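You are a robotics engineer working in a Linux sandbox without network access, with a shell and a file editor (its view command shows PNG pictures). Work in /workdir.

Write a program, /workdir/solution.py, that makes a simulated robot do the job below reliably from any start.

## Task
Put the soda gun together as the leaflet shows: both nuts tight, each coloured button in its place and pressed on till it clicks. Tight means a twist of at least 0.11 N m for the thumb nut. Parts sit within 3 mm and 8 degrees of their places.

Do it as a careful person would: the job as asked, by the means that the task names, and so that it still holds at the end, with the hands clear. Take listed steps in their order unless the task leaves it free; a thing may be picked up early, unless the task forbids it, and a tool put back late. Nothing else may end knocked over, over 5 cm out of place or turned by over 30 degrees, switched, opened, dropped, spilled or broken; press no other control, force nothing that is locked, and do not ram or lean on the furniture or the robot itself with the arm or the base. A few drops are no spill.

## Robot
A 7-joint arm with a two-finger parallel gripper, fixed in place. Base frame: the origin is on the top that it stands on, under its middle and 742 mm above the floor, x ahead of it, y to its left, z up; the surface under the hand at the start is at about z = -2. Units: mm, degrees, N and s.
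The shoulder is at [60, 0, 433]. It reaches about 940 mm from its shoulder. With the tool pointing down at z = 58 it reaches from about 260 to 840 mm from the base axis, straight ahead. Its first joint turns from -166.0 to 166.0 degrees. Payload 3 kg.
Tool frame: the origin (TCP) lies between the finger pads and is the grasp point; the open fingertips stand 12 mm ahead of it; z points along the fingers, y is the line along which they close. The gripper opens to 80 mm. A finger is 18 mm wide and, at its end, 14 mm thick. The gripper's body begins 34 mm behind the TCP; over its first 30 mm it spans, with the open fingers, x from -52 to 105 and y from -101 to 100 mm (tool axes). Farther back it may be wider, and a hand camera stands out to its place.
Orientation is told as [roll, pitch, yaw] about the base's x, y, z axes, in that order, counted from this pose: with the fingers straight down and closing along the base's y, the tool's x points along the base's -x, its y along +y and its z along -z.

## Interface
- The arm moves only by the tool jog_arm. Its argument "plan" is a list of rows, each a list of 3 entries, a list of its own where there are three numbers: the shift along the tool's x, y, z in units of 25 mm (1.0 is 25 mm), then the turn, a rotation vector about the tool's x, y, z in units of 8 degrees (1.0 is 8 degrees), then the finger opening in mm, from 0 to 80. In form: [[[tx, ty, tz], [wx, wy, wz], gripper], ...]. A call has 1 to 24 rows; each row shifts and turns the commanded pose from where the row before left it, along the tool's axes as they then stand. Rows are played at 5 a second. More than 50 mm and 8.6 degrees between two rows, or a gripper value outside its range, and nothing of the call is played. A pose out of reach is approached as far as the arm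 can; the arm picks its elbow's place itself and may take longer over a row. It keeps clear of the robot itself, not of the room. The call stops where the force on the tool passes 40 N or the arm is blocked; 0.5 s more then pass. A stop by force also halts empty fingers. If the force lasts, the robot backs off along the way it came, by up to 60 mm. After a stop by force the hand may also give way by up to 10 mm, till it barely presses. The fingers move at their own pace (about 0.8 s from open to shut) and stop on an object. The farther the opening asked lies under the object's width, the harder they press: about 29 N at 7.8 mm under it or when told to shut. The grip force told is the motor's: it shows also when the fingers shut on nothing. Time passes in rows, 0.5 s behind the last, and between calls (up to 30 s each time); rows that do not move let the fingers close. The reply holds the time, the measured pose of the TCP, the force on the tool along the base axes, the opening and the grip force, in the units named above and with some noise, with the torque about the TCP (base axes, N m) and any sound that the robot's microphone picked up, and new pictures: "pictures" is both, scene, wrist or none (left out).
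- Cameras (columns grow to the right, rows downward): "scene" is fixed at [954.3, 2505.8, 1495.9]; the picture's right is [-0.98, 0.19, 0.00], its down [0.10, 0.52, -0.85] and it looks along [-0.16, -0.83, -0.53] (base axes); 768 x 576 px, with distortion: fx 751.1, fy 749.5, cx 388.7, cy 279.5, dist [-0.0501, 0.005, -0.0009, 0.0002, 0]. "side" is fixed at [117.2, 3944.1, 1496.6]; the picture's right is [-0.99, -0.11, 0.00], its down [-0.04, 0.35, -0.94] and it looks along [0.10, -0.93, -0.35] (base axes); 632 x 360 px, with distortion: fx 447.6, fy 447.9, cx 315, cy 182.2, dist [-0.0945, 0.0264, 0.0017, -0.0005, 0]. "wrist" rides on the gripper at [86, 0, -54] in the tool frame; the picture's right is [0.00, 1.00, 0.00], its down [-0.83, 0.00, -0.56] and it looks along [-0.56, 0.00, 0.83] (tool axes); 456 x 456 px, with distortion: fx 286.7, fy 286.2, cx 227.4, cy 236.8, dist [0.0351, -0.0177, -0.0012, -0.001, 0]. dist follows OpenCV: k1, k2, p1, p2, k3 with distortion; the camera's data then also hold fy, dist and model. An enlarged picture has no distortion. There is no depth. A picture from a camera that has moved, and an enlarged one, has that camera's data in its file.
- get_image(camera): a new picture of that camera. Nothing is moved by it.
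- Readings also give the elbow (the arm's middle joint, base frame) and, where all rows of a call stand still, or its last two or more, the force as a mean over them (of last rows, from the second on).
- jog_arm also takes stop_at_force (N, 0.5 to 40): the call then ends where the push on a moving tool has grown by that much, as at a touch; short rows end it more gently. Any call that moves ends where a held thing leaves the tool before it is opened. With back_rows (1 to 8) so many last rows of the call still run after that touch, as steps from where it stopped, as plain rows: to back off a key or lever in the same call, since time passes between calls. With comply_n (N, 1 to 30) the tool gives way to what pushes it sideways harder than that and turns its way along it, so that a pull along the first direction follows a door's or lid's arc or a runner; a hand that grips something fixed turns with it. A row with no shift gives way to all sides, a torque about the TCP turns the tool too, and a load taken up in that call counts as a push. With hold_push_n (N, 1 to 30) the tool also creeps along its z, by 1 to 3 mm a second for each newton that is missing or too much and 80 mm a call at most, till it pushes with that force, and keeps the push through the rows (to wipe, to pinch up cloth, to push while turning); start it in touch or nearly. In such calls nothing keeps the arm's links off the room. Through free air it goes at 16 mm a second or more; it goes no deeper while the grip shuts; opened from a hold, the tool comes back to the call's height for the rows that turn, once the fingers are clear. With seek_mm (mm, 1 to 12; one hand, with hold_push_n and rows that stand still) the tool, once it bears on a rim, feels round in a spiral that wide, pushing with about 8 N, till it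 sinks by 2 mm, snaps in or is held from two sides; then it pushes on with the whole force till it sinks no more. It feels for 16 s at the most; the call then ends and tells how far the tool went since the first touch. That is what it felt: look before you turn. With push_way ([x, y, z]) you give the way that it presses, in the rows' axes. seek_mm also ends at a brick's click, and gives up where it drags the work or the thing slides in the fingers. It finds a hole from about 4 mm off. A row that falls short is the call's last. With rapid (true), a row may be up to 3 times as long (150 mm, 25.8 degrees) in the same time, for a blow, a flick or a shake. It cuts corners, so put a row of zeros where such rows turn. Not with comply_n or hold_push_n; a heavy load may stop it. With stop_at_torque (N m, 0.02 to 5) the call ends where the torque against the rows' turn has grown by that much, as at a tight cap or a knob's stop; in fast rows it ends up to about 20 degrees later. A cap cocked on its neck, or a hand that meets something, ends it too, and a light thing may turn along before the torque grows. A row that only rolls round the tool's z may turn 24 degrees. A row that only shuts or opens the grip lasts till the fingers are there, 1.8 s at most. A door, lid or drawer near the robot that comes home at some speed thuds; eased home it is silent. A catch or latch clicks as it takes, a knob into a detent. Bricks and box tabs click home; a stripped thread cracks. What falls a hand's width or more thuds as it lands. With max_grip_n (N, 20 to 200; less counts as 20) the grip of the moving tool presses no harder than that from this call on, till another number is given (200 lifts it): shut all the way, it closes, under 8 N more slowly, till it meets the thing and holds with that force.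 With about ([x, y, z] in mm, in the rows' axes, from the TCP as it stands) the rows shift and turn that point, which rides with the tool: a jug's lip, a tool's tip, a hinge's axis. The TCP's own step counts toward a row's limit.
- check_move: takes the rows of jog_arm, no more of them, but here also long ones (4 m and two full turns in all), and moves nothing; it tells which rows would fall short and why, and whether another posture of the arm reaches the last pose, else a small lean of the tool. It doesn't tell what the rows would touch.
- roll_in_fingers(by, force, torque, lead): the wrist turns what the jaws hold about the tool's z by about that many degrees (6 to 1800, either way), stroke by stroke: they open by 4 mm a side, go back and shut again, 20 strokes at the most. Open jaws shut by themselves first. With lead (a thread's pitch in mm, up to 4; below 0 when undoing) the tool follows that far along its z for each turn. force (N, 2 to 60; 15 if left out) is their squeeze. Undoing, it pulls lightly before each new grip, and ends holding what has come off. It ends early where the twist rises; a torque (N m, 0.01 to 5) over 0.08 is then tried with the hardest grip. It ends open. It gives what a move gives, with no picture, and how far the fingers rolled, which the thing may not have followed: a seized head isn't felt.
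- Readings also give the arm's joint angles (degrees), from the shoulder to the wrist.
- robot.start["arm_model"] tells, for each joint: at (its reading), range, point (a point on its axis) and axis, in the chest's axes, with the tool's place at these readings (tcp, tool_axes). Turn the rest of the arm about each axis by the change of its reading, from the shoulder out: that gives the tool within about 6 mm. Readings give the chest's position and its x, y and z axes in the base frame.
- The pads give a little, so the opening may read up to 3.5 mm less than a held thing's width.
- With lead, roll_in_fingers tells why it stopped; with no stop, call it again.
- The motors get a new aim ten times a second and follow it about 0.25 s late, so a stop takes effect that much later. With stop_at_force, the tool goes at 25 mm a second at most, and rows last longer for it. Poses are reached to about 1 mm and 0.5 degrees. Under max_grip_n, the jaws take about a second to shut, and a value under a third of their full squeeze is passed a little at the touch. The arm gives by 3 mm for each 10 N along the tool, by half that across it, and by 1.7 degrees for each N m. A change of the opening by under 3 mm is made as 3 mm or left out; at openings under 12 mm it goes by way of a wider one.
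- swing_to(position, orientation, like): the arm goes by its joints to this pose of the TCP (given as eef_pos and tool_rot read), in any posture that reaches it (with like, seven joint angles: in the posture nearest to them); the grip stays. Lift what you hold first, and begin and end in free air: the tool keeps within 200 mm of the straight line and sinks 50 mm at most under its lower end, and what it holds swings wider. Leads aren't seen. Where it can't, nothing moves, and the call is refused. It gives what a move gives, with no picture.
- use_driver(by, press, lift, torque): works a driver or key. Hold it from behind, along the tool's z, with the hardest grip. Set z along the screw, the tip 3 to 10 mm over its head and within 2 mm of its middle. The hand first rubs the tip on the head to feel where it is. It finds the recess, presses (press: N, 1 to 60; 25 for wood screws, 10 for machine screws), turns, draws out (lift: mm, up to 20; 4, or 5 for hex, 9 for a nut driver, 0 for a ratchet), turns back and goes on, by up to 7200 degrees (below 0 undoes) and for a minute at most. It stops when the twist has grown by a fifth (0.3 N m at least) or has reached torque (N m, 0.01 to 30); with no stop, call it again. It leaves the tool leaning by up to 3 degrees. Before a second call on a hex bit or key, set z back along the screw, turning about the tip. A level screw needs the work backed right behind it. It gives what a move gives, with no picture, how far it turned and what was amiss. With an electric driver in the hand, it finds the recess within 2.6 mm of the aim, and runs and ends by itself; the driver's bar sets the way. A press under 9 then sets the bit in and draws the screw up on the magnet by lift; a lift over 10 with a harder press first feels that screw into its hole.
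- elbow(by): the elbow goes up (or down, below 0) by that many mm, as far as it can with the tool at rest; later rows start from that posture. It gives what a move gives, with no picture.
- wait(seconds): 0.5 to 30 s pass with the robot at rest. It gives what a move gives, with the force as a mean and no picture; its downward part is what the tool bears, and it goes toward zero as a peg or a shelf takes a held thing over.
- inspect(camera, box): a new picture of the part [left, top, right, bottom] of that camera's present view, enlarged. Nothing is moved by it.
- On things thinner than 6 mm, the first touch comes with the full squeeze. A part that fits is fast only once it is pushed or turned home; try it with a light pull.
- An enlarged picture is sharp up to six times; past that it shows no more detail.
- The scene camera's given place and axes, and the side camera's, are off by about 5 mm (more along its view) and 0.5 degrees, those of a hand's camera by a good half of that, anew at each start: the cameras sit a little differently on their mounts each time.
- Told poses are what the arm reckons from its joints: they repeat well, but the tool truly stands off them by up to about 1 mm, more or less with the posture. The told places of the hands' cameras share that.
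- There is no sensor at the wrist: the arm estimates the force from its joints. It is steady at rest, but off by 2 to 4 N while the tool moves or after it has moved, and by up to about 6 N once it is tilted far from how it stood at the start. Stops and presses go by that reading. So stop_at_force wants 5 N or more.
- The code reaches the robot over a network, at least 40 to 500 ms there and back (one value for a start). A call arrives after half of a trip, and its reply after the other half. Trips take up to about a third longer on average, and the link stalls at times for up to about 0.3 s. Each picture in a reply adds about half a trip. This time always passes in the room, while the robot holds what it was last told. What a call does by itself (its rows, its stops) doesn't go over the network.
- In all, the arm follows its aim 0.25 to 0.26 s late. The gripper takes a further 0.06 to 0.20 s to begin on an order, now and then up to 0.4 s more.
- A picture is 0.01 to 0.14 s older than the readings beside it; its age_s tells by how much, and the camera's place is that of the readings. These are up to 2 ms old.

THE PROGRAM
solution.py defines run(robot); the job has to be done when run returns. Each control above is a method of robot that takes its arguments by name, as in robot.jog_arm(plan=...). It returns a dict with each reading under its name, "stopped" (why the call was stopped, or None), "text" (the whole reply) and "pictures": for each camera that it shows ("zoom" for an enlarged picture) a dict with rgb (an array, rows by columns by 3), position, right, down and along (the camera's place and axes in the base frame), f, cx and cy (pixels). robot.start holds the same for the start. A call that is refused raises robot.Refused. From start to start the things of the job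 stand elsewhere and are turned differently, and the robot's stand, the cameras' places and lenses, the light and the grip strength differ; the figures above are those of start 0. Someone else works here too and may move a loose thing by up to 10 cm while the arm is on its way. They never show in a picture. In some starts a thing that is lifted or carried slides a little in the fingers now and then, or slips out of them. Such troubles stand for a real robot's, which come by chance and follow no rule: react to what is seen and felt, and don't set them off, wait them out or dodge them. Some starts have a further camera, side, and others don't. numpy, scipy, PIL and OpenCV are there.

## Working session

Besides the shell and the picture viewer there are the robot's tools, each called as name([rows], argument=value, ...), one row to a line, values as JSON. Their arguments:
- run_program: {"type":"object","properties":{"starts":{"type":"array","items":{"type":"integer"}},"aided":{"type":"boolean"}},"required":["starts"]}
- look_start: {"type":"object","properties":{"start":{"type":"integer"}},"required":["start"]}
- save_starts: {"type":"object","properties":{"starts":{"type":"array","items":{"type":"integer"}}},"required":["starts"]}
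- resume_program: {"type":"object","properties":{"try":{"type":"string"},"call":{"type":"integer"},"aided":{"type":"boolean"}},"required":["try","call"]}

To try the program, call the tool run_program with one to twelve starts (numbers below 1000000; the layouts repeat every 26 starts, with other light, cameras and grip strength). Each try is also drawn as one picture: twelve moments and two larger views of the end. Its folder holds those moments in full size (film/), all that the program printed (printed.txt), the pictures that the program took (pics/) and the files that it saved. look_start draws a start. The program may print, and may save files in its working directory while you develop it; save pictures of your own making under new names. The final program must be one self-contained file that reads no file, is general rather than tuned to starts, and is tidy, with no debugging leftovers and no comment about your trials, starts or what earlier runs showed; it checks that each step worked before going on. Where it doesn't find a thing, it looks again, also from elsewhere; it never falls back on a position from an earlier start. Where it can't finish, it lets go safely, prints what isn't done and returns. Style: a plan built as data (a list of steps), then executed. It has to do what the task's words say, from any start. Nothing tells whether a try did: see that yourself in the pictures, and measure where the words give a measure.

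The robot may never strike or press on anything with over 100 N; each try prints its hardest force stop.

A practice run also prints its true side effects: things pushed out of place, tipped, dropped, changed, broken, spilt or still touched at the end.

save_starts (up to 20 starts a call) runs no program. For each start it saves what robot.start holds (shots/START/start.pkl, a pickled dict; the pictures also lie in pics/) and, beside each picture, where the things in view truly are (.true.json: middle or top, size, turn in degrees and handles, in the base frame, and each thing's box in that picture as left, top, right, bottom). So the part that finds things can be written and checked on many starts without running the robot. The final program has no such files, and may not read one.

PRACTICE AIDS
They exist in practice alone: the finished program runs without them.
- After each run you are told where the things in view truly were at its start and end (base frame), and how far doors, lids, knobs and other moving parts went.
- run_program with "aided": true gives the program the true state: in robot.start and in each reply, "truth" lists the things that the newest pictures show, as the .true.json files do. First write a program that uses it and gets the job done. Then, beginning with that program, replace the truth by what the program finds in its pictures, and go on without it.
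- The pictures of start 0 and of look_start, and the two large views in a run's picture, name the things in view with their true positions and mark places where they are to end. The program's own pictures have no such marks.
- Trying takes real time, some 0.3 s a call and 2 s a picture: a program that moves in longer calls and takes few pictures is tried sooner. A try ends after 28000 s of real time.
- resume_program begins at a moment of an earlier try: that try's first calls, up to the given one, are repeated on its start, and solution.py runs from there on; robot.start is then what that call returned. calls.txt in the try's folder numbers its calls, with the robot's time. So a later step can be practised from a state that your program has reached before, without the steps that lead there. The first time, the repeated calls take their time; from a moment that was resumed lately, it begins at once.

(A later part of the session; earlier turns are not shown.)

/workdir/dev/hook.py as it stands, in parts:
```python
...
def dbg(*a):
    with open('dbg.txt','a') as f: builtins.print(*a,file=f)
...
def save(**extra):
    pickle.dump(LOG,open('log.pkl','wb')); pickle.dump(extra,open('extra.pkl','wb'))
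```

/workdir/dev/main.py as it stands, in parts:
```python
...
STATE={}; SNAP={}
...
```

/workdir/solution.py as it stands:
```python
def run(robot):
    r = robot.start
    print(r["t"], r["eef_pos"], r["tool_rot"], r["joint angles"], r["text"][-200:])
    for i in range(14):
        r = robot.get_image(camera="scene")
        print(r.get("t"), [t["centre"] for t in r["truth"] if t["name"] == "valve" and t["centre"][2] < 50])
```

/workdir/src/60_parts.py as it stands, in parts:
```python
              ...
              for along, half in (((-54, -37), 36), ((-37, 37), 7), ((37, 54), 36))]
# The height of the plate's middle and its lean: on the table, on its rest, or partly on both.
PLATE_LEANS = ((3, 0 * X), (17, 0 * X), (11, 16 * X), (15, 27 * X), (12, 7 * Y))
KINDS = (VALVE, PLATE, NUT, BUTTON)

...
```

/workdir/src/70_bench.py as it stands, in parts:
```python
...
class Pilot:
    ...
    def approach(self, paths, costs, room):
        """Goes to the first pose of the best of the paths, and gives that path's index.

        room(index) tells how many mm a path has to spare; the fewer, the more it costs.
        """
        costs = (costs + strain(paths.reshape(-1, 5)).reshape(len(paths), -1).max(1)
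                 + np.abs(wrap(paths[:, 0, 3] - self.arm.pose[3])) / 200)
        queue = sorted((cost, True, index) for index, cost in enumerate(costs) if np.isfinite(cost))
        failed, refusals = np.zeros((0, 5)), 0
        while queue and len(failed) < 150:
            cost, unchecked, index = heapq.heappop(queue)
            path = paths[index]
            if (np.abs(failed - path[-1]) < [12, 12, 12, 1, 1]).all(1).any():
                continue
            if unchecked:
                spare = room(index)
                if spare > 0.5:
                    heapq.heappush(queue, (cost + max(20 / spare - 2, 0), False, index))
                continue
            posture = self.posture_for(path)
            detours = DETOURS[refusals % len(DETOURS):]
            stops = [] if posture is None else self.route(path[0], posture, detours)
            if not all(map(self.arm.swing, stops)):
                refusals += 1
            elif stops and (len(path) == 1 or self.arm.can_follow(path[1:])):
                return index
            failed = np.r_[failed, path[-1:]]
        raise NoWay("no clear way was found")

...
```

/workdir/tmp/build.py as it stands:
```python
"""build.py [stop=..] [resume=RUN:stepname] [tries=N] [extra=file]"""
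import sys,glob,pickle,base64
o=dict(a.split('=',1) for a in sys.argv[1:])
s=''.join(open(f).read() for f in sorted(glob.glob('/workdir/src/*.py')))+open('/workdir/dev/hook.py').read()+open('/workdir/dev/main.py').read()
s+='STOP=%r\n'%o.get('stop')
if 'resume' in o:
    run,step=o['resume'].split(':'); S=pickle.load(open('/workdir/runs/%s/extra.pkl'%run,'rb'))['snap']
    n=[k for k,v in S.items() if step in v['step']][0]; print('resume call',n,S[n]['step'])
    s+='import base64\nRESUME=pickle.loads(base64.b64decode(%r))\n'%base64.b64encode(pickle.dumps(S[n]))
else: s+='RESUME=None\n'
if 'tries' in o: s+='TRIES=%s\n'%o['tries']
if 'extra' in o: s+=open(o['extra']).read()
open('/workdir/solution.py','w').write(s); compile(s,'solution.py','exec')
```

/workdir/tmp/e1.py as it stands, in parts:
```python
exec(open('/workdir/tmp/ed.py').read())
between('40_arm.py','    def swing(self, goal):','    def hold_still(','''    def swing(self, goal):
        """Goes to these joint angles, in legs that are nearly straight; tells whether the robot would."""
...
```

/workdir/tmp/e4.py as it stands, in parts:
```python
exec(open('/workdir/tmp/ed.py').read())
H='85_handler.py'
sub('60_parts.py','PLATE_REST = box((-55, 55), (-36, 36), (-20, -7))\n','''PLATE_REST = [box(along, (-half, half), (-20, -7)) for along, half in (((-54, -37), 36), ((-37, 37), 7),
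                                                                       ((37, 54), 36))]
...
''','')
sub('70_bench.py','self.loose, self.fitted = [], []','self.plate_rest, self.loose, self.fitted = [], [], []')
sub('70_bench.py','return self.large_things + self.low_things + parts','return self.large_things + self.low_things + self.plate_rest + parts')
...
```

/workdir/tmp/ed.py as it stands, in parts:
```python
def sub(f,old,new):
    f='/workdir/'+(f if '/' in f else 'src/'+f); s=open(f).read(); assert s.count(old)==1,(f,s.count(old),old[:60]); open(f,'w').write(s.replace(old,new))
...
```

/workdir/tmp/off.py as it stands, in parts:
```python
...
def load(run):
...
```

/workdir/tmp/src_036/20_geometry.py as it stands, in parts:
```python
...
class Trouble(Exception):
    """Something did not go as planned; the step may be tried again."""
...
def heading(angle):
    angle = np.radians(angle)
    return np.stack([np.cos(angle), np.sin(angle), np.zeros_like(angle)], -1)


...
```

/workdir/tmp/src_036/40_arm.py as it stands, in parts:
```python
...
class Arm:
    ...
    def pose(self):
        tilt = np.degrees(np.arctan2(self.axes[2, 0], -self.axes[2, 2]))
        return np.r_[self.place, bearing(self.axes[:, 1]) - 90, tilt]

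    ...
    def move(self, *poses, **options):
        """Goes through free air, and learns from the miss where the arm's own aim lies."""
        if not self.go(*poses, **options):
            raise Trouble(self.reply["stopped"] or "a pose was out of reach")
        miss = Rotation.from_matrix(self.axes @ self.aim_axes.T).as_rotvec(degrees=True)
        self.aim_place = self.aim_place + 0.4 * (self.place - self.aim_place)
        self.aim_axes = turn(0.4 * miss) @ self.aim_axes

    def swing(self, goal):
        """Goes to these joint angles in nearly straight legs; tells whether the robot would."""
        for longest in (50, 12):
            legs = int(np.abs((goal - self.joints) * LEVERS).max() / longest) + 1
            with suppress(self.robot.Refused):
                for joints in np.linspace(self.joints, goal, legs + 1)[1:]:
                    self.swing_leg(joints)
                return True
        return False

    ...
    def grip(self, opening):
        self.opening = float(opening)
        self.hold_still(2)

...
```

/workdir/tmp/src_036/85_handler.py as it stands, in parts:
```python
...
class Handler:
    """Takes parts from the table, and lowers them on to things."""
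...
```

```bash
cd /workdir && cp -r src tmp/src_038 && python3 - <<'E'
exec(open('tmp/ed.py').read())
sub('40_arm.py','''    def swing(self, goal):
        """Goes to these joint angles in nearly straight legs; tells whether the robot would."""
        for longest in (50, 12):
''','''    def swing(self, goal, laden=False):
        """Goes to these joint angles in nearly straight legs; tells whether the robot would.

        A laden hand takes short legs, in which it gets too little speed to fling its load.
        """
        for longest in (3, 12, 50) if laden else (50, 12):
''')
sub('70_bench.py','''            if not all(map(self.arm.swing, stops)):
''','''            if not all(self.arm.swing(stop, laden=bool(self.held)) for stop in stops):
''')
sub('60_parts.py','''# The height of the plate's middle and its lean: on the table, on its rest, or partly on both.
PLATE_LEANS = ((3, 0 * X), (17, 0 * X), (11, 16 * X), (15, 27 * X), (12, 7 * Y))
''','''# The height of the plate's middle and its lean: lying flat, on its rest, on the valves, or propped.
PLATE_LEANS = ((3, 0 * X), (17, 0 * X), (21, 0 * X), (11, 16 * X), (15, 27 * X), (12, 7 * Y))
''')
E
awk 'length>100' src/*.py; cat tmp/drop.py; cat tmp/sum.sh; cat dev/main.py
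```

```text
import random
_pick=Handler.pick
def drop(s):
    dbg('INJECT drop at',s.arm.place); s.arm.grip(min(s.arm.width+6,80)); s.arm.grip(0)
    raise Trouble('injected drop')
def pick(s,part):
    _pick(s,part)
    R=STATE.setdefault('rng',random.Random(int(abs(s.arm.mount[0])*1e6)))
    k=len(s.bench.fitted)
    if STATE.get('dropped')!=k and R.random()<(0.7 if part.kind is PLATE else 0.25):
        STATE['dropped']=k
        if R.random()<0.5:
            to=unit((s.bench.gun.origin-s.arm.place)*[1,1,0])*R.uniform(10,50)
            s.arm.move(shifted(s.arm.pose,35*Z),shifted(s.arm.pose,45*Z+to),stop_at_force=12)
        drop(s)
Handler.pick=pick
#!/bin/bash
# one line for each step; arg 2: grep filter
grep -E "^STEP|^END|^< (height_above|height_on|check_grip|pick)|^> (feel_in|drag|set_down|sweep)|NOTHING|PRINT|REFUSED|Error" /workdir/runs/$1/dbg.txt | uniq | sed -e 's/^[<>] //' -e 's/height_above/h/' -e 's/height_on/on/' -e 's/check_grip held/cg/' -e 's/pick held/pk/' -e 's/  */ /g' -e 's/ lean / /' -e 's/ real [0-9]*//' -e 's/ call / #/' -e 's/put [io]n //' -e 's/the //g' | cut -c1-130 | tr '\n' ';' | sed 's/STEP/\n/g' | grep -E "${2:-.}" | cut -c1-${3:-600}; echo
import traceback
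STATE={}; SNAP={}
def print(*a):
    builtins.print(*a); dbg('PRINT',*a)
def P(p):
    g=STATE['f'].bench.gun
    return '%s%+d %s s%.2f'%(p.kind.name,p.stance,g.local(p.middle).round(1),p.score)
def pack(p): return dict(p.__dict__,kind=p.kind.name)
def unpack(d): return Part(**dict(d,kind={k.name:k for k in KINDS}[d['kind']]))
def trace(cls,name,after=None):
    f=getattr(cls,name)
    def g(self,*a,**k):
        old=TAG[0]; TAG[0]=name
        dbg('>',name,*[P(x) if isinstance(x,Part) else '' for x in a])
        try: r=f(self,*a,**k)
        finally: TAG[0]=old
        if after: dbg('<',name,after(self,r))
        return r
    setattr(cls,name,g)
def H(s,r=None):
    h=s.pilot.held
    return 'held %s lean %.0f'%(h.middle.round(1),upright_tilt(h.axis)) if h else ''
trace(Scout,'sweep',lambda s,r:' | '.join(P(p) for p in sorted(r,key=lambda p:-p.score)[:24] if p.score>0.2))
trace(Scout,'map_furniture'); trace(Scout,'examine',lambda s,r:P(s.bench.loose[-1])+' %s'%s.bench.loose[-1].colour.round() if r else 'NOTHING')
trace(Handler,'pick',H); trace(Handler,'look_again',lambda s,r:P(r)); trace(Handler,'check_grip',H); trace(Handler,'feel_in'); trace(Handler,'set_down'); trace(Handler,'recover')
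trace(Handler,'height_above',lambda s,r:'%.1f'%r); trace(Fitter,'height_on',lambda s,r:'%.1f s%.2f'%(r,STATE['best'].score))
if hasattr(Handler,'drag'): trace(Handler,'drag')
_refine=refine
def refine(part,shots,*a):
    r=_refine(part,shots,*a)
    if TAG[0]=='examine' and r.score>0.3:
        dbg('  refine',len(shots),P(r),'d',r.middle-part.middle)
    if TAG[0] in('look_again','examine') and LOG: LOG[-1].setdefault('parts',[]).append((pack(part),pack(r)))
    return r
_cg=Handler.check_grip
def cg(s):
    p=s.pilot.held.moved(s.arm.place,s.arm.axes)
    try: _cg(s)
    finally: LOG[-1]['parts']=[(pack(p),pack(s.pilot.held.moved(s.arm.place,s.arm.axes)))]
Handler.check_grip=cg
_likeliest=likeliest
def likeliest(parts):
    r=STATE['best']=_likeliest(parts)
    if TAG[0]=='height_on': LOG[-1].setdefault('parts',[]).append((pack(r),pack(r)))
    return r
_carry=carry_out
def carry_out(step,f,sb):
    STATE['f']=f; n=f.arm.robot.n
    if f.bench:
        b=f.bench
        SNAP[n]=dict(step=step.name,mount=f.arm.mount,gun=(b.gun.origin,b.gun.yaw),fur=[s.__dict__ for s in b.furniture],low=[s.__dict__ for s in b.low_things],rest=[s.__dict__ for s in b.plate_rest],loose=[pack(p) for p in b.loose],fitted=[pack(p) for p in b.fitted])
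    if RESUME and not STATE.get('on'):
        if step.name!=RESUME['step']: return True
        STATE['on']=1; R=RESUME; f.arm.mount=R['mount']; b=f.bench=Bench(Frame(*R['gun'])); b.furniture=[Solid(**s) for s in R['fur']]; b.low_things=[Solid(**s) for s in R['low']]
        b.plate_rest=[Solid(**s) for s in R.get('rest',[])]
        b.loose=[unpack(p) for p in R['loose']]; b.fitted=[unpack(p) for p in R['fitted']]
        f.pilot=Pilot(f.arm,b); f.scout=Scout(f.pilot); f.handler=Handler(f.pilot,f.scout)
    if STOP and STOP in step.name: return False
    dbg('STEP',step.name,'call',n,'real %.0f'%(time.time()-T0)); TAG[0]=step.name
    return _carry(step,f,sb)
_run=run
def run(robot):
    try: _run(Spy(robot))
    except Exception as e:
        dbg(traceback.format_exc()); print('CRASH',repr(e))
    f=STATE['f']; dbg('END real %.0f'%(time.time()-T0))
    save(snap=SNAP,**(dict(mount=f.arm.mount,gun=(f.bench.gun.origin,f.bench.gun.yaw)) if f.bench else {}))
```

```bash
cd /workdir && cat > tmp/drop2.py <<'E'

import random
_hcarry=Handler.carry
def hcarry(s,*a,**k):
    r=_hcarry(s,*a,**k)
    R=STATE.setdefault('rng',random.Random(int(abs(s.arm.mount[0])*1e6)))
    if s.pilot.held.kind is PLATE and not STATE.get('dropped'):
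        STATE['dropped']=1
        to=R.uniform(3,22)*heading(R.uniform(0,360))
        s.arm.move(np.r_[s.arm.place+to,s.arm.pose[3]+R.uniform(-10,10),s.arm.pose[4]],step=10,stop_at_force=12)
        dbg('INJECT drop at',s.arm.place,to); s.arm.grip(min(s.arm.width+6,80)); s.arm.grip(0)
        raise Trouble('injected drop')
    return r
Handler.carry=hcarry
E
python3 tmp/build.py tries=5 extra=tmp/drop2.py
```

```text
(no output)
```

run_program(starts=[433,437,431,434,435,436,217,325,342,213,158,315], aided=true)

```text
start 433: the program ran to its end; ended at 1784 s after 1071 calls; force stops 0; side effects: none; picture: runs/040_start433/film.png
truly, at the start (base frame, mm): valve middle [536.0, 552.0, 9.0], turned 21.0 degrees; valve middle [601.0, 206.0, 9.0], turned 143.0 degrees; valve middle [418.0, 238.0, 12.0], turned 0.0 degrees; valve middle [613.0, 152.0, 9.0], turned 6.0 degrees; valve middle [376.0, 401.0, 9.0], turned -50.0 degrees; valve middle [505.0, 221.0, 12.0], turned -89.0 degrees; button plate middle [733.0, 320.0, 8.0], turned -146.0 degrees; thumb nut middle [466.0, 418.0, 1.0], turned 146.0 degrees; thumb nut middle [407.0, 82.0, 1.0], turned -45.0 degrees; red button middle [384.0, -8.0, -2.0], turned -26.0 degrees; yellow button middle [469.0, 117.0, -2.0], turned 64.0 degrees; white button middle [523.0, 4.0, -2.0], turned -174.0 degrees; orange button middle [242.0, 322.0, -2.0], turned -166.0 degrees; green button middle [330.0, 123.0, -2.0], turned -31.0 degrees; blue button middle [437.0, 356.0, -2.0], turned 47.0 degrees
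truly, at the end (base frame, mm): valve middle [558.0, 309.0, 61.0], turned -26.0 degrees; valve middle [523.0, 268.0, 61.0], turned 126.0 degrees; valve middle [521.0, 305.0, 61.0], turned 35.0 degrees; valve middle [538.0, 326.0, 61.0], turned -85.0 degrees; valve middle [541.0, 288.0, 61.0], turned -86.0 degrees; valve middle [503.0, 284.0, 61.0], turned 122.0 degrees; button plate middle [531.0, 297.0, 64.0], turned 50.0 degrees; thumb nut middle [566.0, 340.0, 77.0], turned 119.0 degrees; thumb nut middle [495.0, 254.0, 77.0], turned -65.0 degrees; red button middle [538.0, 326.0, 78.0], turned -162.0 degrees; yellow button middle [558.0, 309.0, 78.0], turned -10.0 degrees; white button middle [521.0, 305.0, 78.0], turned -104.0 degrees; orange button middle [541.0, 288.0, 78.0], turned -170.0 degrees; green button middle [503.0, 284.0, 78.0], turned 54.0 degrees; blue button middle [523.0, 268.0, 78.0], turned -108.0 degrees; leaflet middle [755.0, -2.0, 126.0], turned -134.0 degrees
put on the button plate: the held thing left the tool; the commanded pose is now the measured one
put on the button plate: the button plate needs a better grip
put on the yellow button: the button had to be drawn clear first
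put on the red button: the held thing left the tool; the commanded pose is now the measured one
put on the red button: no clear way was found
The soda gun is put together.

start 437: the program ran to its end; ended at 1392 s after 829 calls; force stops 0; side effects: none; picture: runs/040_start437/film.png
truly, at the start (base frame, mm): valve middle [865.0, 77.0, 10.0], turned -86.0 degrees; valve middle [564.0, 346.0, 10.0], turned 63.0 degrees; valve middle [723.0, 166.0, 10.0], turned 168.0 degrees; valve middle [567.0, 313.0, -2.0], turned -174.0 degrees; valve middle [623.0, 42.0, 10.0], turned 144.0 degrees; valve middle [672.0, 346.0, 10.0], turned 41.0 degrees; button plate middle [727.0, 80.0, 9.0], turned 156.0 degrees; thumb nut middle [402.0, 335.0, 2.0], turned 132.0 degrees; thumb nut middle [481.0, 396.0, 2.0], turned 34.0 degrees; red button middle [523.0, 121.0, -1.0], turned 97.0 degrees; yellow button middle [342.0, 153.0, -1.0], turned -13.0 degrees; white button middle [568.0, 55.0, -1.0], turned 5.0 degrees; orange button middle [482.0, 317.0, -1.0], turned -71.0 degrees; green button middle [336.0, 102.0, -1.0], turned 62.0 degrees; blue button middle [487.0, 44.0, -1.0], turned 159.0 degrees
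truly, at the end (base frame, mm): valve middle [589.0, 184.0, 62.0], turned -79.0 degrees; valve middle [562.0, 210.0, 62.0], turned 46.0 degrees; valve middle [616.0, 211.0, 62.0], turned -94.0 degrees; valve middle [588.0, 210.0, 62.0], turned -9.0 degrees; valve middle [562.0, 184.0, 62.0], turned 151.0 degrees; valve middle [616.0, 185.0, 62.0], turned 44.0 degrees; button plate middle [589.0, 198.0, 65.0], turned -179.0 degrees; thumb nut middle [402.0, 335.0, 2.0], turned 132.0 degrees; thumb nut middle [481.0, 396.0, 2.0], turned 34.0 degrees; red button middle [523.0, 121.0, -1.0], turned 97.0 degrees; yellow button middle [342.0, 153.0, -1.0], turned -13.0 degrees; white button middle [568.0, 55.0, -1.0], turned 5.0 degrees; orange button middle [482.0, 317.0, -1.0], turned -71.0 degrees; green button middle [336.0, 102.0, -1.0], turned 62.0 degrees; blue button middle [487.0, 44.0, -1.0], turned 159.0 degrees; plate rest middle [727.0, 81.0, -1.0], turned 155.0 degrees
put on the button plate: the held thing left the tool; the commanded pose is now the measured one
put on the button plate: stopped in row 1: the held thing left the tool; the commanded pose is now the measured one
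put on the button plate: the button plate was not found
put on the button plate: the button plate was not found
put on the button plate: the button plate was not found
Not done: put on the button plate; put on thumb nut 1; run down thumb nut 1; tighten thumb nut 1; put on thumb nut 2; run down thumb nut 2; tighten thumb nut 2; put on the yellow button; press the yellow button home; put on the orange button; press the orange button home; put on the blue button; press the blue button home; put on the red button; press the red button home; put on the white button; press the white button home; put on the green button; press the green button home; take the hand away

start 431: the program ran to its end; ended at 1606 s after 968 calls; force stops 0; side effects: none; picture: runs/040_start431/film.png
truly, at the start (base frame, mm): valve middle [586.0, 469.0, 8.0], turned 142.0 degrees; valve middle [766.0, 435.0, 8.0], turned 42.0 degrees; valve middle [805.0, 301.0, 8.0], turned -116.0 degrees; valve middle [527.0, 66.0, 8.0], turned -70.0 degrees; valve middle [516.0, 322.0, 11.0], turned 27.0 degrees; valve middle [615.0, 304.0, -3.0], turned -46.0 degrees; button plate middle [694.0, 239.0, 7.0], turned -130.0 degrees; thumb nut middle [501.0, 16.0, 0.0], turned 103.0 degrees; thumb nut middle [631.0, 108.0, 0.0], turned 64.0 degrees; red button middle [371.0, 262.0, -3.0], turned -176.0 degrees; yellow button middle [492.0, 95.0, -3.0], turned 113.0 degrees; white button middle [316.0, 196.0, -3.0], turned -126.0 degrees; orange button middle [541.0, 126.0, -3.0], turned 53.0 degrees; green button middle [393.0, 311.0, -3.0], turned -67.0 degrees; blue button middle [201.0, -20.0, -3.0], turned -128.0 degrees; plate rest middle [694.0, 239.0, -3.0], turned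 -130.0 degrees
truly, at the end (base frame, mm): 
put on the button plate: injected drop
put on the button plate: the button plate had to be drawn clear first
put on the button plate: the button plate needs a better grip
The soda gun is put together.

start 434: the program ran to its end; ended at 2004 s after 1069 calls; force stops 0; side effects: none; picture: runs/040_start434/film.png
truly, at the start (base frame, mm): valve middle [757.0, 337.0, 15.0], turned 113.0 degrees; valve middle [645.0, 500.0, 15.0], turned -175.0 degrees; valve middle [486.0, 324.0, 15.0], turned -29.0 degrees; valve middle [493.0, 447.0, 15.0], turned 151.0 degrees; valve middle [554.0, 420.0, 15.0], turned -84.0 degrees; valve middle [481.0, 232.0, 18.0], turned -104.0 degrees; button plate middle [642.0, 102.0, 13.0], turned -122.0 degrees; thumb nut middle [351.0, 241.0, 6.0], turned -78.0 degrees; thumb nut middle [224.0, 42.0, 6.0], turned 155.0 degrees; red button middle [470.0, -27.0, 3.0], turned 83.0 degrees; yellow button middle [357.0, 173.0, 3.0], turned -171.0 degrees; orange button middle [347.0, -242.0, 3.0], turned 31.0 degrees; green button middle [237.0, 185.0, 3.0], turned -117.0 degrees; blue button middle [504.0, -61.0, 3.0], turned 87.0 degrees; leaflet middle [760.0, -55.0, 122.0], turned -121.0 degrees; plate rest middle [642.0, 102.0, 3.0], turned -122.0 degrees
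truly, at the end (base frame, mm): valve middle [496.0, 159.0, 67.0], turned 138.0 degrees; valve middle [513.0, 179.0, 67.0], turned -166.0 degrees; valve middle [476.0, 176.0, 67.0], turned 3.0 degrees; valve middle [478.0, 138.0, 67.0], turned 163.0 degrees; valve middle [493.0, 196.0, 67.0], turned 17.0 degrees; valve middle [458.0, 155.0, 67.0], turned 124.0 degrees; button plate middle [485.0, 167.0, 70.0], turned -131.0 degrees; thumb nut middle [449.0, 125.0, 82.0], turned -42.0 degrees; thumb nut middle [522.0, 210.0, 82.0], turned 146.0 degrees; red button middle [493.0, 196.0, 83.0], turned -101.0 degrees; yellow button middle [513.0, 179.0, 83.0], turned -36.0 degrees; white button middle [476.0, 176.0, 83.0], turned 21.0 degrees; orange button middle [496.0, 159.0, 83.0], turned 35.0 degrees; green button middle [458.0, 155.0, 83.0], turned -149.0 degrees; blue button middle [478.0, 138.0, 83.0], turned -38.0 degrees; plate rest middle [642.0, 102.0, 3.0], turned -122.0 degrees
put on the button plate: injected drop
put on the button plate: the button plate had to be drawn clear first
put on the button plate: stopped in row 6: the held thing left the tool; the commanded pose is now the measured one
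put on the button plate: the button plate needs a better grip
put on the green button: no clear way was found
The soda gun is put together.

start 435: the program ran to its end; ended at 1805 s after 1046 calls; force stops 0; side effects: none; picture: runs/040_start435/film.png
truly, at the start (base frame, mm): valve middle [405.0, 380.0, 11.0], turned 121.0 degrees; valve middle [387.0, 449.0, 11.0], turned -90.0 degrees; valve middle [296.0, 504.0, 14.0], turned -46.0 degrees; valve middle [349.0, 490.0, 11.0], turned 155.0 degrees; button plate middle [389.0, 615.0, 10.0], turned -65.0 degrees; thumb nut middle [438.0, 324.0, 2.0], turned -160.0 degrees; thumb nut middle [259.0, 235.0, 2.0], turned -88.0 degrees; red button middle [272.0, 106.0, -1.0], turned 157.0 degrees; orange button middle [349.0, 87.0, -1.0], turned 127.0 degrees; green button middle [433.0, 159.0, -1.0], turned 81.0 degrees; blue button middle [298.0, 162.0, -1.0], turned -92.0 degrees; leaflet middle [624.0, 515.0, 131.0], turned -96.0 degrees; plate rest middle [389.0, 615.0, 0.0], turned -65.0 degrees
truly, at the end (base frame, mm): valve middle [274.0, 498.0, 63.0], turned 62.0 degrees; valve middle [271.0, 471.0, 63.0], turned -136.0 degrees; valve middle [242.0, 447.0, 63.0], turned 166.0 degrees; valve middle [269.0, 444.0, 63.0], turned 88.0 degrees; button plate middle [252.0, 478.0, 84.0], turned -83.0 degrees; thumb nut middle [438.0, 324.0, 2.0], turned -160.0 degrees; thumb nut middle [259.0, 235.0, 2.0], turned -88.0 degrees; yellow button middle [165.0, 263.0, -1.0], turned 151.0 degrees; plate rest middle [389.0, 615.0, 0.0], turned -65.0 degrees; valve stand middle [270.0, 702.0, 0.0], turned -96.0 degrees; leaflet middle [624.0, 515.0, 131.0], turned -96.0 degrees
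put in valve 4: stopped in row 6: the held thing left the tool; the commanded pose is now the measured one
put in valve 4: no clear way was found
put on the button plate: injected drop
put on the button plate: the button plate was not found
put on the button plate: the button plate was not found
put on the button plate: the button plate was not found
put on the button plate: the button plate was not found
Not done: put on the button plate; put on thumb nut 1; run down thumb nut 1; tighten thumb nut 1; put on thumb nut 2; run down thumb nut 2; tighten thumb nut 2; put on the yellow button; press the yellow button home; put on the orange button; press the orange button home; put on the blue button; press the blue button home; put on the red button; press the red button home; put on the white button; press the white button home; put on the green button; press the green button home; take the hand away

start 436: the program ran to its end; ended at 1808 s after 991 calls; force stops 0; side effects: none; picture: runs/040_start436/film.png
truly, at the start (base frame, mm): valve middle [166.0, 692.0, 10.0], turned 70.0 degrees; valve middle [434.0, 663.0, 10.0], turned 98.0 degrees; valve middle [448.0, 713.0, 10.0], turned -48.0 degrees; valve middle [165.0, 389.0, 10.0], turned -174.0 degrees; valve middle [198.0, 670.0, 10.0], turned -180.0 degrees; valve middle [403.0, 704.0, 10.0], turned -71.0 degrees; button plate middle [454.0, 529.0, 9.0], turned -65.0 degrees; thumb nut middle [141.0, 436.0, 1.0], turned -81.0 degrees; thumb nut middle [308.0, 195.0, 1.0], turned -2.0 degrees; red button middle [329.0, 133.0, -2.0], turned -76.0 degrees; white button middle [418.0, 424.0, -2.0], turned 38.0 degrees; orange button middle [227.0, 244.0, -2.0], turned 63.0 degrees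; green button middle [470.0, 286.0, -2.0], turned 160.0 degrees; blue button middle [377.0, 358.0, -2.0], turned -70.0 degrees; plate rest middle [454.0, 529.0, -1.0], turned -65.0 degrees; leaflet middle [639.0, 500.0, 122.0], turned -102.0 degrees
truly, at the end (base frame, mm): 
put on the button plate: injected drop
put on the button plate: the button plate was not found
put on the button plate: the button plate was not found
put on the button plate: the button plate was not found
put on the button plate: the button plate was not found
Not done: put on the button plate; put on thumb nut 1; run down thumb nut 1; tighten thumb nut 1; put on thumb nut 2; run down thumb nut 2; tighten thumb nut 2; put on the yellow button; press the yellow button home; put on the orange button; press the orange button home; put on the blue button; press the blue button home; put on the red button; press the red button home; put on the white button; press the white button home; put on the green button; press the green button home; take the hand away

start 217: the program ran to its end; ended at 1639 s after 934 calls; force stops 0; side effects: none; picture: runs/040_start217/film.png
truly, at the start (base frame, mm): valve middle [386.0, -448.0, 16.0], turned -137.0 degrees; valve middle [242.0, -633.0, 16.0], turned -145.0 degrees; valve middle [149.0, -596.0, 16.0], turned 9.0 degrees; valve middle [290.0, -641.0, 16.0], turned -111.0 degrees; valve middle [422.0, -389.0, 16.0], turned -15.0 degrees; valve middle [293.0, -480.0, 19.0], turned 12.0 degrees; button plate middle [272.0, -725.0, 15.0], turned 138.0 degrees; thumb nut middle [370.0, -398.0, 8.0], turned -48.0 degrees
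truly, at the end (base frame, mm): 
put on the button plate: injected drop
put on the button plate: the button plate was not found
put on the button plate: the button plate was not found
put on the button plate: the button plate was not found
put on the button plate: the button plate was not found
Not done: put on the button plate; put on thumb nut 1; run down thumb nut 1; tighten thumb nut 1; put on thumb nut 2; run down thumb nut 2; tighten thumb nut 2; put on the yellow button; press the yellow button home; put on the orange button; press the orange button home; put on the blue button; press the blue button home; put on the red button; press the red button home; put on the white button; press the white button home; put on the green button; press the green button home; take the hand away

start 325: the program ran to its end; ended at 762 s after 499 calls; force stops 0; side effects: none; picture: runs/040_start325/film.png
truly, at the start (base frame, mm): valve middle [846.0, 149.0, 16.0], turned -2.0 degrees; valve middle [800.0, 183.0, 16.0], turned 130.0 degrees; valve middle [860.0, 204.0, 16.0], turned -124.0 degrees; valve middle [540.0, 373.0, 16.0], turned -158.0 degrees; valve middle [747.0, 44.0, 16.0], turned -110.0 degrees; valve middle [643.0, 217.0, 16.0], turned 163.0 degrees; button plate middle [681.0, 121.0, 14.0], turned 164.0 degrees; thumb nut middle [576.0, 176.0, 8.0], turned 9.0 degrees; white button middle [417.0, 191.0, 5.0], turned 150.0 degrees; leaflet middle [482.0, -78.0, 121.0], turned 172.0 degrees; plate rest middle [681.0, 121.0, 5.0], turned 164.0 degrees; valve stand middle [812.0, 284.0, 5.0], turned -180.0 degrees
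truly, at the end (base frame, mm): valve middle [582.0, 260.0, 68.0], turned 16.0 degrees; valve middle [582.0, 286.0, 68.0], turned 105.0 degrees; valve middle [609.0, 286.0, 68.0], turned -101.0 degrees; valve middle [555.0, 286.0, 68.0], turned 180.0 degrees; button plate middle [599.0, 372.0, 3.0], turned 177.0 degrees; thumb nut middle [576.0, 176.0, 8.0], turned 9.0 degrees; valve stand middle [812.0, 284.0, 5.0], turned -180.0 degrees; plate rest middle [681.0, 121.0, 5.0], turned 164.0 degrees
put on the button plate: injected drop
put on the button plate: the button plate had to be drawn clear first
put on the button plate: the button plate had to be drawn clear first
put on the button plate: the button plate had to be drawn clear first
put on the button plate: the button plate had to be drawn clear first
Not done: put on the button plate; put on thumb nut 1; run down thumb nut 1; tighten thumb nut 1; put on thumb nut 2; run down thumb nut 2; tighten thumb nut 2; put on the yellow button; press the yellow button home; put on the orange button; press the orange button home; put on the blue button; press the blue button home; put on the red button; press the red button home; put on the white button; press the white button home; put on the green button; press the green button home; take the hand away

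start 342: the program ran to its end; ended at 815 s after 455 calls; force stops 0; side effects: none; picture: runs/040_start342/film.png
truly, at the start (base frame, mm): valve middle [168.0, 355.0, 10.0], turned -178.0 degrees; valve middle [498.0, 371.0, 10.0], turned -144.0 degrees; valve middle [459.0, 294.0, 10.0], turned 86.0 degrees; valve middle [416.0, 101.0, 10.0], turned 92.0 degrees; valve middle [464.0, 333.0, 10.0], turned 115.0 degrees; button plate middle [305.0, 333.0, 8.0], turned -5.0 degrees; thumb nut middle [297.0, 62.0, 1.0], turned -71.0 degrees; thumb nut middle [793.0, 231.0, 1.0], turned 40.0 degrees; red button middle [798.0, 337.0, -2.0], turned -124.0 degrees; yellow button middle [534.0, 378.0, -2.0], turned 78.0 degrees; white button middle [727.0, 92.0, -2.0], turned 102.0 degrees; orange button middle [518.0, 54.0, -2.0], turned -49.0 degrees; green button middle [552.0, 100.0, -2.0], turned -9.0 degrees; blue button middle [514.0, 322.0, -2.0], turned 132.0 degrees
truly, at the end (base frame, mm): 
put on the button plate: injected drop
put on the button plate: the fingers cannot get at the button plate
put on the button plate: the fingers cannot get at the button plate
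put on the button plate: the fingers cannot get at the button plate
put on the button plate: the fingers cannot get at the button plate
Not done: put on the button plate; put on thumb nut 1; run down thumb nut 1; tighten thumb nut 1; put on thumb nut 2; run down thumb nut 2; tighten thumb nut 2; put on the yellow button; press the yellow button home; put on the orange button; press the orange button home; put on the blue button; press the blue button home; put on the red button; press the red button home; put on the white button; press the white button home; put on the green button; press the green button home; take the hand away

start 213: the program ran to its end; ended at 1560 s after 968 calls; force stops 0; side effects: none; picture: runs/040_start213/film.png
truly, at the start (base frame, mm): 
truly, at the end (base frame, mm): 
put on the button plate: injected drop
put on the button plate: the button plate was not found
put on the button plate: the button plate was not found
put on the button plate: the button plate was not found
put on the button plate: the button plate was not found
Not done: put on the button plate; put on thumb nut 1; run down thumb nut 1; tighten thumb nut 1; put on thumb nut 2; run down thumb nut 2; tighten thumb nut 2; put on the yellow button; press the yellow button home; put on the orange button; press the orange button home; put on the blue button; press the blue button home; put on the red button; press the red button home; put on the white button; press the white button home; put on the green button; press the green button home; take the hand away

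start 158: the program ran to its end; ended at 691 s after 498 calls; force stops 0; side effects: none; picture: runs/040_start158/film.png
truly, at the start (base frame, mm): valve middle [515.0, 198.0, 11.0], turned -128.0 degrees; valve middle [481.0, 71.0, 11.0], turned 111.0 degrees; valve middle [587.0, 75.0, 11.0], turned -179.0 degrees; valve middle [723.0, 432.0, 11.0], turned 48.0 degrees; button plate middle [627.0, 273.0, 10.0], turned -115.0 degrees; red button middle [498.0, 126.0, -1.0], turned 146.0 degrees; yellow button middle [442.0, -45.0, -1.0], turned 1.0 degrees; white button middle [482.0, 167.0, -1.0], turned -114.0 degrees; orange button middle [353.0, -63.0, -1.0], turned 6.0 degrees; leaflet middle [687.0, -11.0, 116.0], turned -133.0 degrees
truly, at the end (base frame, mm): 
put on the button plate: stopped in row 5: the held thing left the tool; the commanded pose is now the measured one
put on the button plate: injected drop
put on the button plate: the fingers cannot get at the button plate
put on the button plate: the fingers cannot get at the button plate
put on the button plate: the fingers cannot get at the button plate
Not done: put on the button plate; put on thumb nut 1; run down thumb nut 1; tighten thumb nut 1; put on thumb nut 2; run down thumb nut 2; tighten thumb nut 2; put on the yellow button; press the yellow button home; put on the orange button; press the orange button home; put on the blue button; press the blue button home; put on the red button; press the red button home; put on the white button; press the white button home; put on the green button; press the green button home; take the hand away

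start 315: the program ran to its end; ended at 1962 s after 1134 calls; force stops 0; side effects: none; picture: runs/040_start315/film.png
truly, at the start (base frame, mm): valve middle [399.0, 287.0, 17.0], turned 96.0 degrees; valve middle [413.0, 327.0, 17.0], turned -105.0 degrees; valve middle [294.0, 206.0, 20.0], turned -53.0 degrees; valve middle [82.0, 344.0, 17.0], turned 131.0 degrees; button plate middle [212.0, 304.0, 17.0], turned 5.0 degrees; thumb nut middle [560.0, 84.0, 9.0], turned -109.0 degrees; thumb nut middle [335.0, 312.0, 9.0], turned -146.0 degrees; yellow button middle [574.0, 342.0, 6.0], turned -79.0 degrees; orange button middle [729.0, 310.0, 6.0], turned -121.0 degrees; green button middle [479.0, 310.0, 6.0], turned -85.0 degrees; leaflet middle [365.0, 507.0, 139.0], turned 2.0 degrees; plate rest middle [212.0, 304.0, 6.0], turned 5.0 degrees; soaking tub middle [-110.0, 563.0, 42.0], turned -8.0 degrees
truly, at the end (base frame, mm): valve middle [361.0, 155.0, 69.0], turned -35.0 degrees; valve middle [361.0, 181.0, 69.0], turned 42.0 degrees; valve middle [334.0, 156.0, 69.0], turned 165.0 degrees; valve middle [388.0, 155.0, 69.0], turned 153.0 degrees; valve middle [335.0, 181.0, 69.0], turned 71.0 degrees; button plate middle [354.0, 173.0, 90.0], turned -12.0 degrees; thumb nut middle [560.0, 84.0, 9.0], turned -109.0 degrees; thumb nut middle [335.0, 312.0, 9.0], turned -146.0 degrees; white button middle [375.0, 43.0, 6.0], turned -171.0 degrees; blue button middle [388.0, 1.0, 6.0], turned -110.0 degrees; plate rest middle [212.0, 304.0, 6.0], turned 5.0 degrees; leaflet middle [365.0, 507.0, 139.0], turned 2.0 degrees; valve stand middle [131.0, 163.0, 6.0], turned -1.0 degrees
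put on the button plate: injected drop
put on the button plate: the button plate was not found
put on the button plate: the button plate was not found
put on the button plate: the button plate was not found
put on the button plate: the button plate was not found
Not done: put on the button plate; put on thumb nut 1; run down thumb nut 1; tighten thumb nut 1; put on thumb nut 2; run down thumb nut 2; tighten thumb nut 2; put on the yellow button; press the yellow button home; put on the orange button; press the orange button home; put on the blue button; press the blue button home; put on the red button; press the red button home; put on the white button; press the white button home; put on the green button; press the green button home; take the hand away
```

```bash
cd /workdir && python3 - <<'E'
from PIL import Image, ImageDraw
ns=[437,435,436,217,325,342,213,158,315]
o=Image.new('RGB',(1500,1500))
for k,n in enumerate(ns):
    im=Image.open(f'runs/040_start{n}/film.png').convert('RGB').crop((760,600,1160,1000)).resize((500,500),Image.LANCZOS)
    ImageDraw.Draw(im).text((5,5),str(n),fill=(255,255,0)); o.paste(im,(500*(k%3),500*(k//3)))
o.save('tmp/a.png')
E
for n in 433 437 431 434 435 436 217 325 342 213 158 315; do echo "== $n"; bash tmp/sum.sh 040_start$n "button plate" 1100; done
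```

```text
== 433
 button plate #457;pk [ 0. 0. 10.4] 0;PRINT button plate: held thing left tool; commanded pose is now measured one;pk [43.6 0. 9. ] -0;PRINT button plate: button plate needs a better grip;cg [43.1 0.2 9. ] 0;set_down ;pk [-0.1 0. 10.9] -0;cg [-0.3 0.2 11.1] 0;h -0.4;on -0.0 s0.44;

== 437
 button plate #427;pk [-0.4 0. 9.4] 0;PRINT button plate: held thing left tool; commanded pose is now measured one;pk [-0.2 0. 9.6] -0;PRINT button plate: stopped in row 1: held thing left tool; commanded pose is now measured one;examine NOTHING;sweep ;PRINT button plate: button plate was not found;sweep ;PRINT button plate: button plate was not found;sweep ;PRINT button plate: button plate was not found;PRINT Not done: button plate; put on thumb nut 1; run down thumb nut 1; tighten thumb nut 1; put on thumb nut 2; run down thumb nu;END;

== 431
 button plate #430;pk [-0.2 0. 10.4] -0;PRINT button plate: injected drop;examine NOTHING;sweep ;drag button plate+1 [ 54.8 -84.2 -58.4] s0.65 ;PRINT button plate: button plate had to be drawn clear first;pk [41.6 0. 40. ] 38;PRINT button plate: button plate needs a better grip;cg [41.1 0.4 39.7] 37;set_down ;pk [ 0. 0. 10.2] 0;cg [ 0.6 -0.2 10.1] -0;h -0.0;on 0.8 s0.51;

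== 434
 button plate #436;pk [-0.1 0. 9.7] 0;PRINT button plate: injected drop;examine NOTHING;sweep ;drag button plate+1 [ 22.6 -87.3 -67.2] s0.77 ;PRINT button plate: button plate had to be drawn clear first;PRINT button plate: stopped in row 6: held thing left tool; commanded pose is now measured one;pk [31. 0. 49.9] 45;PRINT button plate: button plate needs a better grip;cg [27.5 0. 52.7] 49;set_down ;pk [ 0. 0. 10.1] 0;cg [ 0.1 -0. 9.9] -0;h -0.0;on -0.3 s0.47;

== 435
 button plate #479;pk [-0.1 0. 10.2] 0;PRINT button plate: injected drop;examine NOTHING;sweep ;PRINT button plate: button plate was not found;sweep ;PRINT button plate: button plate was not found;sweep ;examine NOTHING;sweep ;PRINT button plate: button plate was not found;sweep ; #950 REFUSED swing_to {'position': [-129.04454238565478, 308.77601775302736, 236.7737596059009], 'orientation': [-2.8624992133171; #953 REFUSED swing_to {'position': [-129.04454238565478, 308.77601775302736, 236.7737596059009], 'orientation': [-2.8624992133171; #955 REFUSED swing_to {'position': [-93.66744187638454, 335.92182173023446, 236.77375960590092], 'orientation': [6.36110936292703; #956 REFUSED swing_to {'position': [-93.66744187638454, 335.92182173023446, 236.77375960590092], 'orientation': [6.36110936292703; #957 REFUSED swing_to {'position': [-108.56956602946815, 361.7330579040747, 370.38825535013723], 'orientation': [-3.1805546814635; #958 REFUSED swing_to {'position': [-108.56956602946815, 361.7330579040747, 370.38825535013723], 'orientation': [-3.1805546814635; #960 REFUSED swing_to {'position

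== 436
 button plate #412;pk [-0.3 0. 9.9] 0;PRINT button plate: injected drop;examine NOTHING;sweep ;examine NOTHING;sweep ;PRINT button plate: button plate was not found;sweep ;examine NOTHING;sweep ;PRINT button plate: button plate was not found;sweep ;examine NOTHING;sweep ;PRINT button plate: button plate was not found;sweep ;PRINT button plate: button plate was not found;PRINT Not done: button plate; put on thumb nut 1; run down thumb nut 1; tighten thumb nut 1; put on thumb nut 2; run down thumb nu;END;

== 217
 button plate #397;pk [ 0.2 0. 10.9] -0;PRINT button plate: injected drop;examine NOTHING;sweep ;PRINT button plate: button plate was not found;sweep ;PRINT button plate: button plate was not found;sweep ;PRINT button plate: button plate was not found;sweep ;examine NOTHING;sweep ;PRINT button plate: button plate was not found;PRINT Not done: button plate; put on thumb nut 1; run down thumb nut 1; tighten thumb nut 1; put on thumb nut 2; run down thumb nu;END;

== 325
 button plate #406;pk [ 0.1 0. 10.6] -0;PRINT button plate: injected drop;examine NOTHING;sweep ;drag button plate+1 [ 14.9 87.7 -64.5] s0.74 ;PRINT button plate: button plate had to be drawn clear first;drag button plate+1 [ 15.6 90.8 -65.3] s0.71 ;PRINT button plate: button plate had to be drawn clear first;drag button plate+1 [ 16.5 93.2 -65.3] s0.73 ;PRINT button plate: button plate had to be drawn clear first;drag button plate+1 [ 15.5 96.8 -65.2] s0.70 ;PRINT button plate: button plate had to be drawn clear first;PRINT Not done: button plate; put on thumb nut 1; run down thumb nut 1; tighten thumb nut 1; put on thumb nut 2; run down thumb nu;END;

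== 342
 button plate #395;pk [-0. 0. 10.2] -0;PRINT button plate: injected drop;examine NOTHING;sweep ;drag button plate+1 [ -7.4 -74.6 -66.8] s0.81 ;PRINT button plate: fingers cannot get at button plate;drag button plate+1 [ -7.4 -74.6 -66.8] s0.81 ;PRINT button plate: fingers cannot get at button plate;drag button plate+1 [ -7.4 -74.6 -66.8] s0.81 ;PRINT button plate: fingers cannot get at button plate;drag button plate+1 [ -7.4 -74.6 -66.8] s0.81 ;PRINT button plate: fingers cannot get at button plate;PRINT Not done: button plate; put on thumb nut 1; run down thumb nut 1; tighten thumb nut 1; put on thumb nut 2; run down thumb nu;END;

== 213
 button plate #424;pk [-0.3 0. 10.1] -0;PRINT button plate: injected drop;examine NOTHING;sweep ;PRINT button plate: button plate was not found;sweep ;PRINT button plate: button plate was not found;sweep ;PRINT button plate: button plate was not found;sweep ;PRINT button plate: button plate was not found;PRINT Not done: button plate; put on thumb nut 1; run down thumb nut 1; tighten thumb nut 1; put on thumb nut 2; run down thumb nu;END;

== 158
 button plate #424;PRINT button plate: stopped in row 5: held thing left tool; commanded pose is now measured one;pk [ 0.3 0. 10.3] 0;PRINT button plate: injected drop;examine NOTHING;sweep ;drag button plate+1 [ -1.8 -88.3 -67.3] s0.83 ;PRINT button plate: fingers cannot get at button plate;drag button plate+1 [ -1.8 -88.3 -67.3] s0.83 ;PRINT button plate: fingers cannot get at button plate;drag button plate+1 [ -1.8 -88.3 -67.3] s0.83 ;PRINT button plate: fingers cannot get at button plate;PRINT Not done: button plate; put on thumb nut 1; run down thumb nut 1; tighten thumb nut 1; put on thumb nut 2; run down thumb nu;END;

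== 315
 button plate #545;pk [-0.4 0. 9.6] 0;PRINT button plate: injected drop;examine NOTHING;sweep ;examine NOTHING;sweep ;examine NOTHING;sweep ;PRINT button plate: button plate was not found;sweep ;PRINT button plate: button plate was not found;sweep ;PRINT button plate: button plate was not found;sweep ;PRINT button plate: button plate was not found;PRINT Not done: button plate; put on thumb nut 1; run down thumb nut 1; tighten thumb nut 1; put on thumb nut 2; run down thumb nu;END;
```

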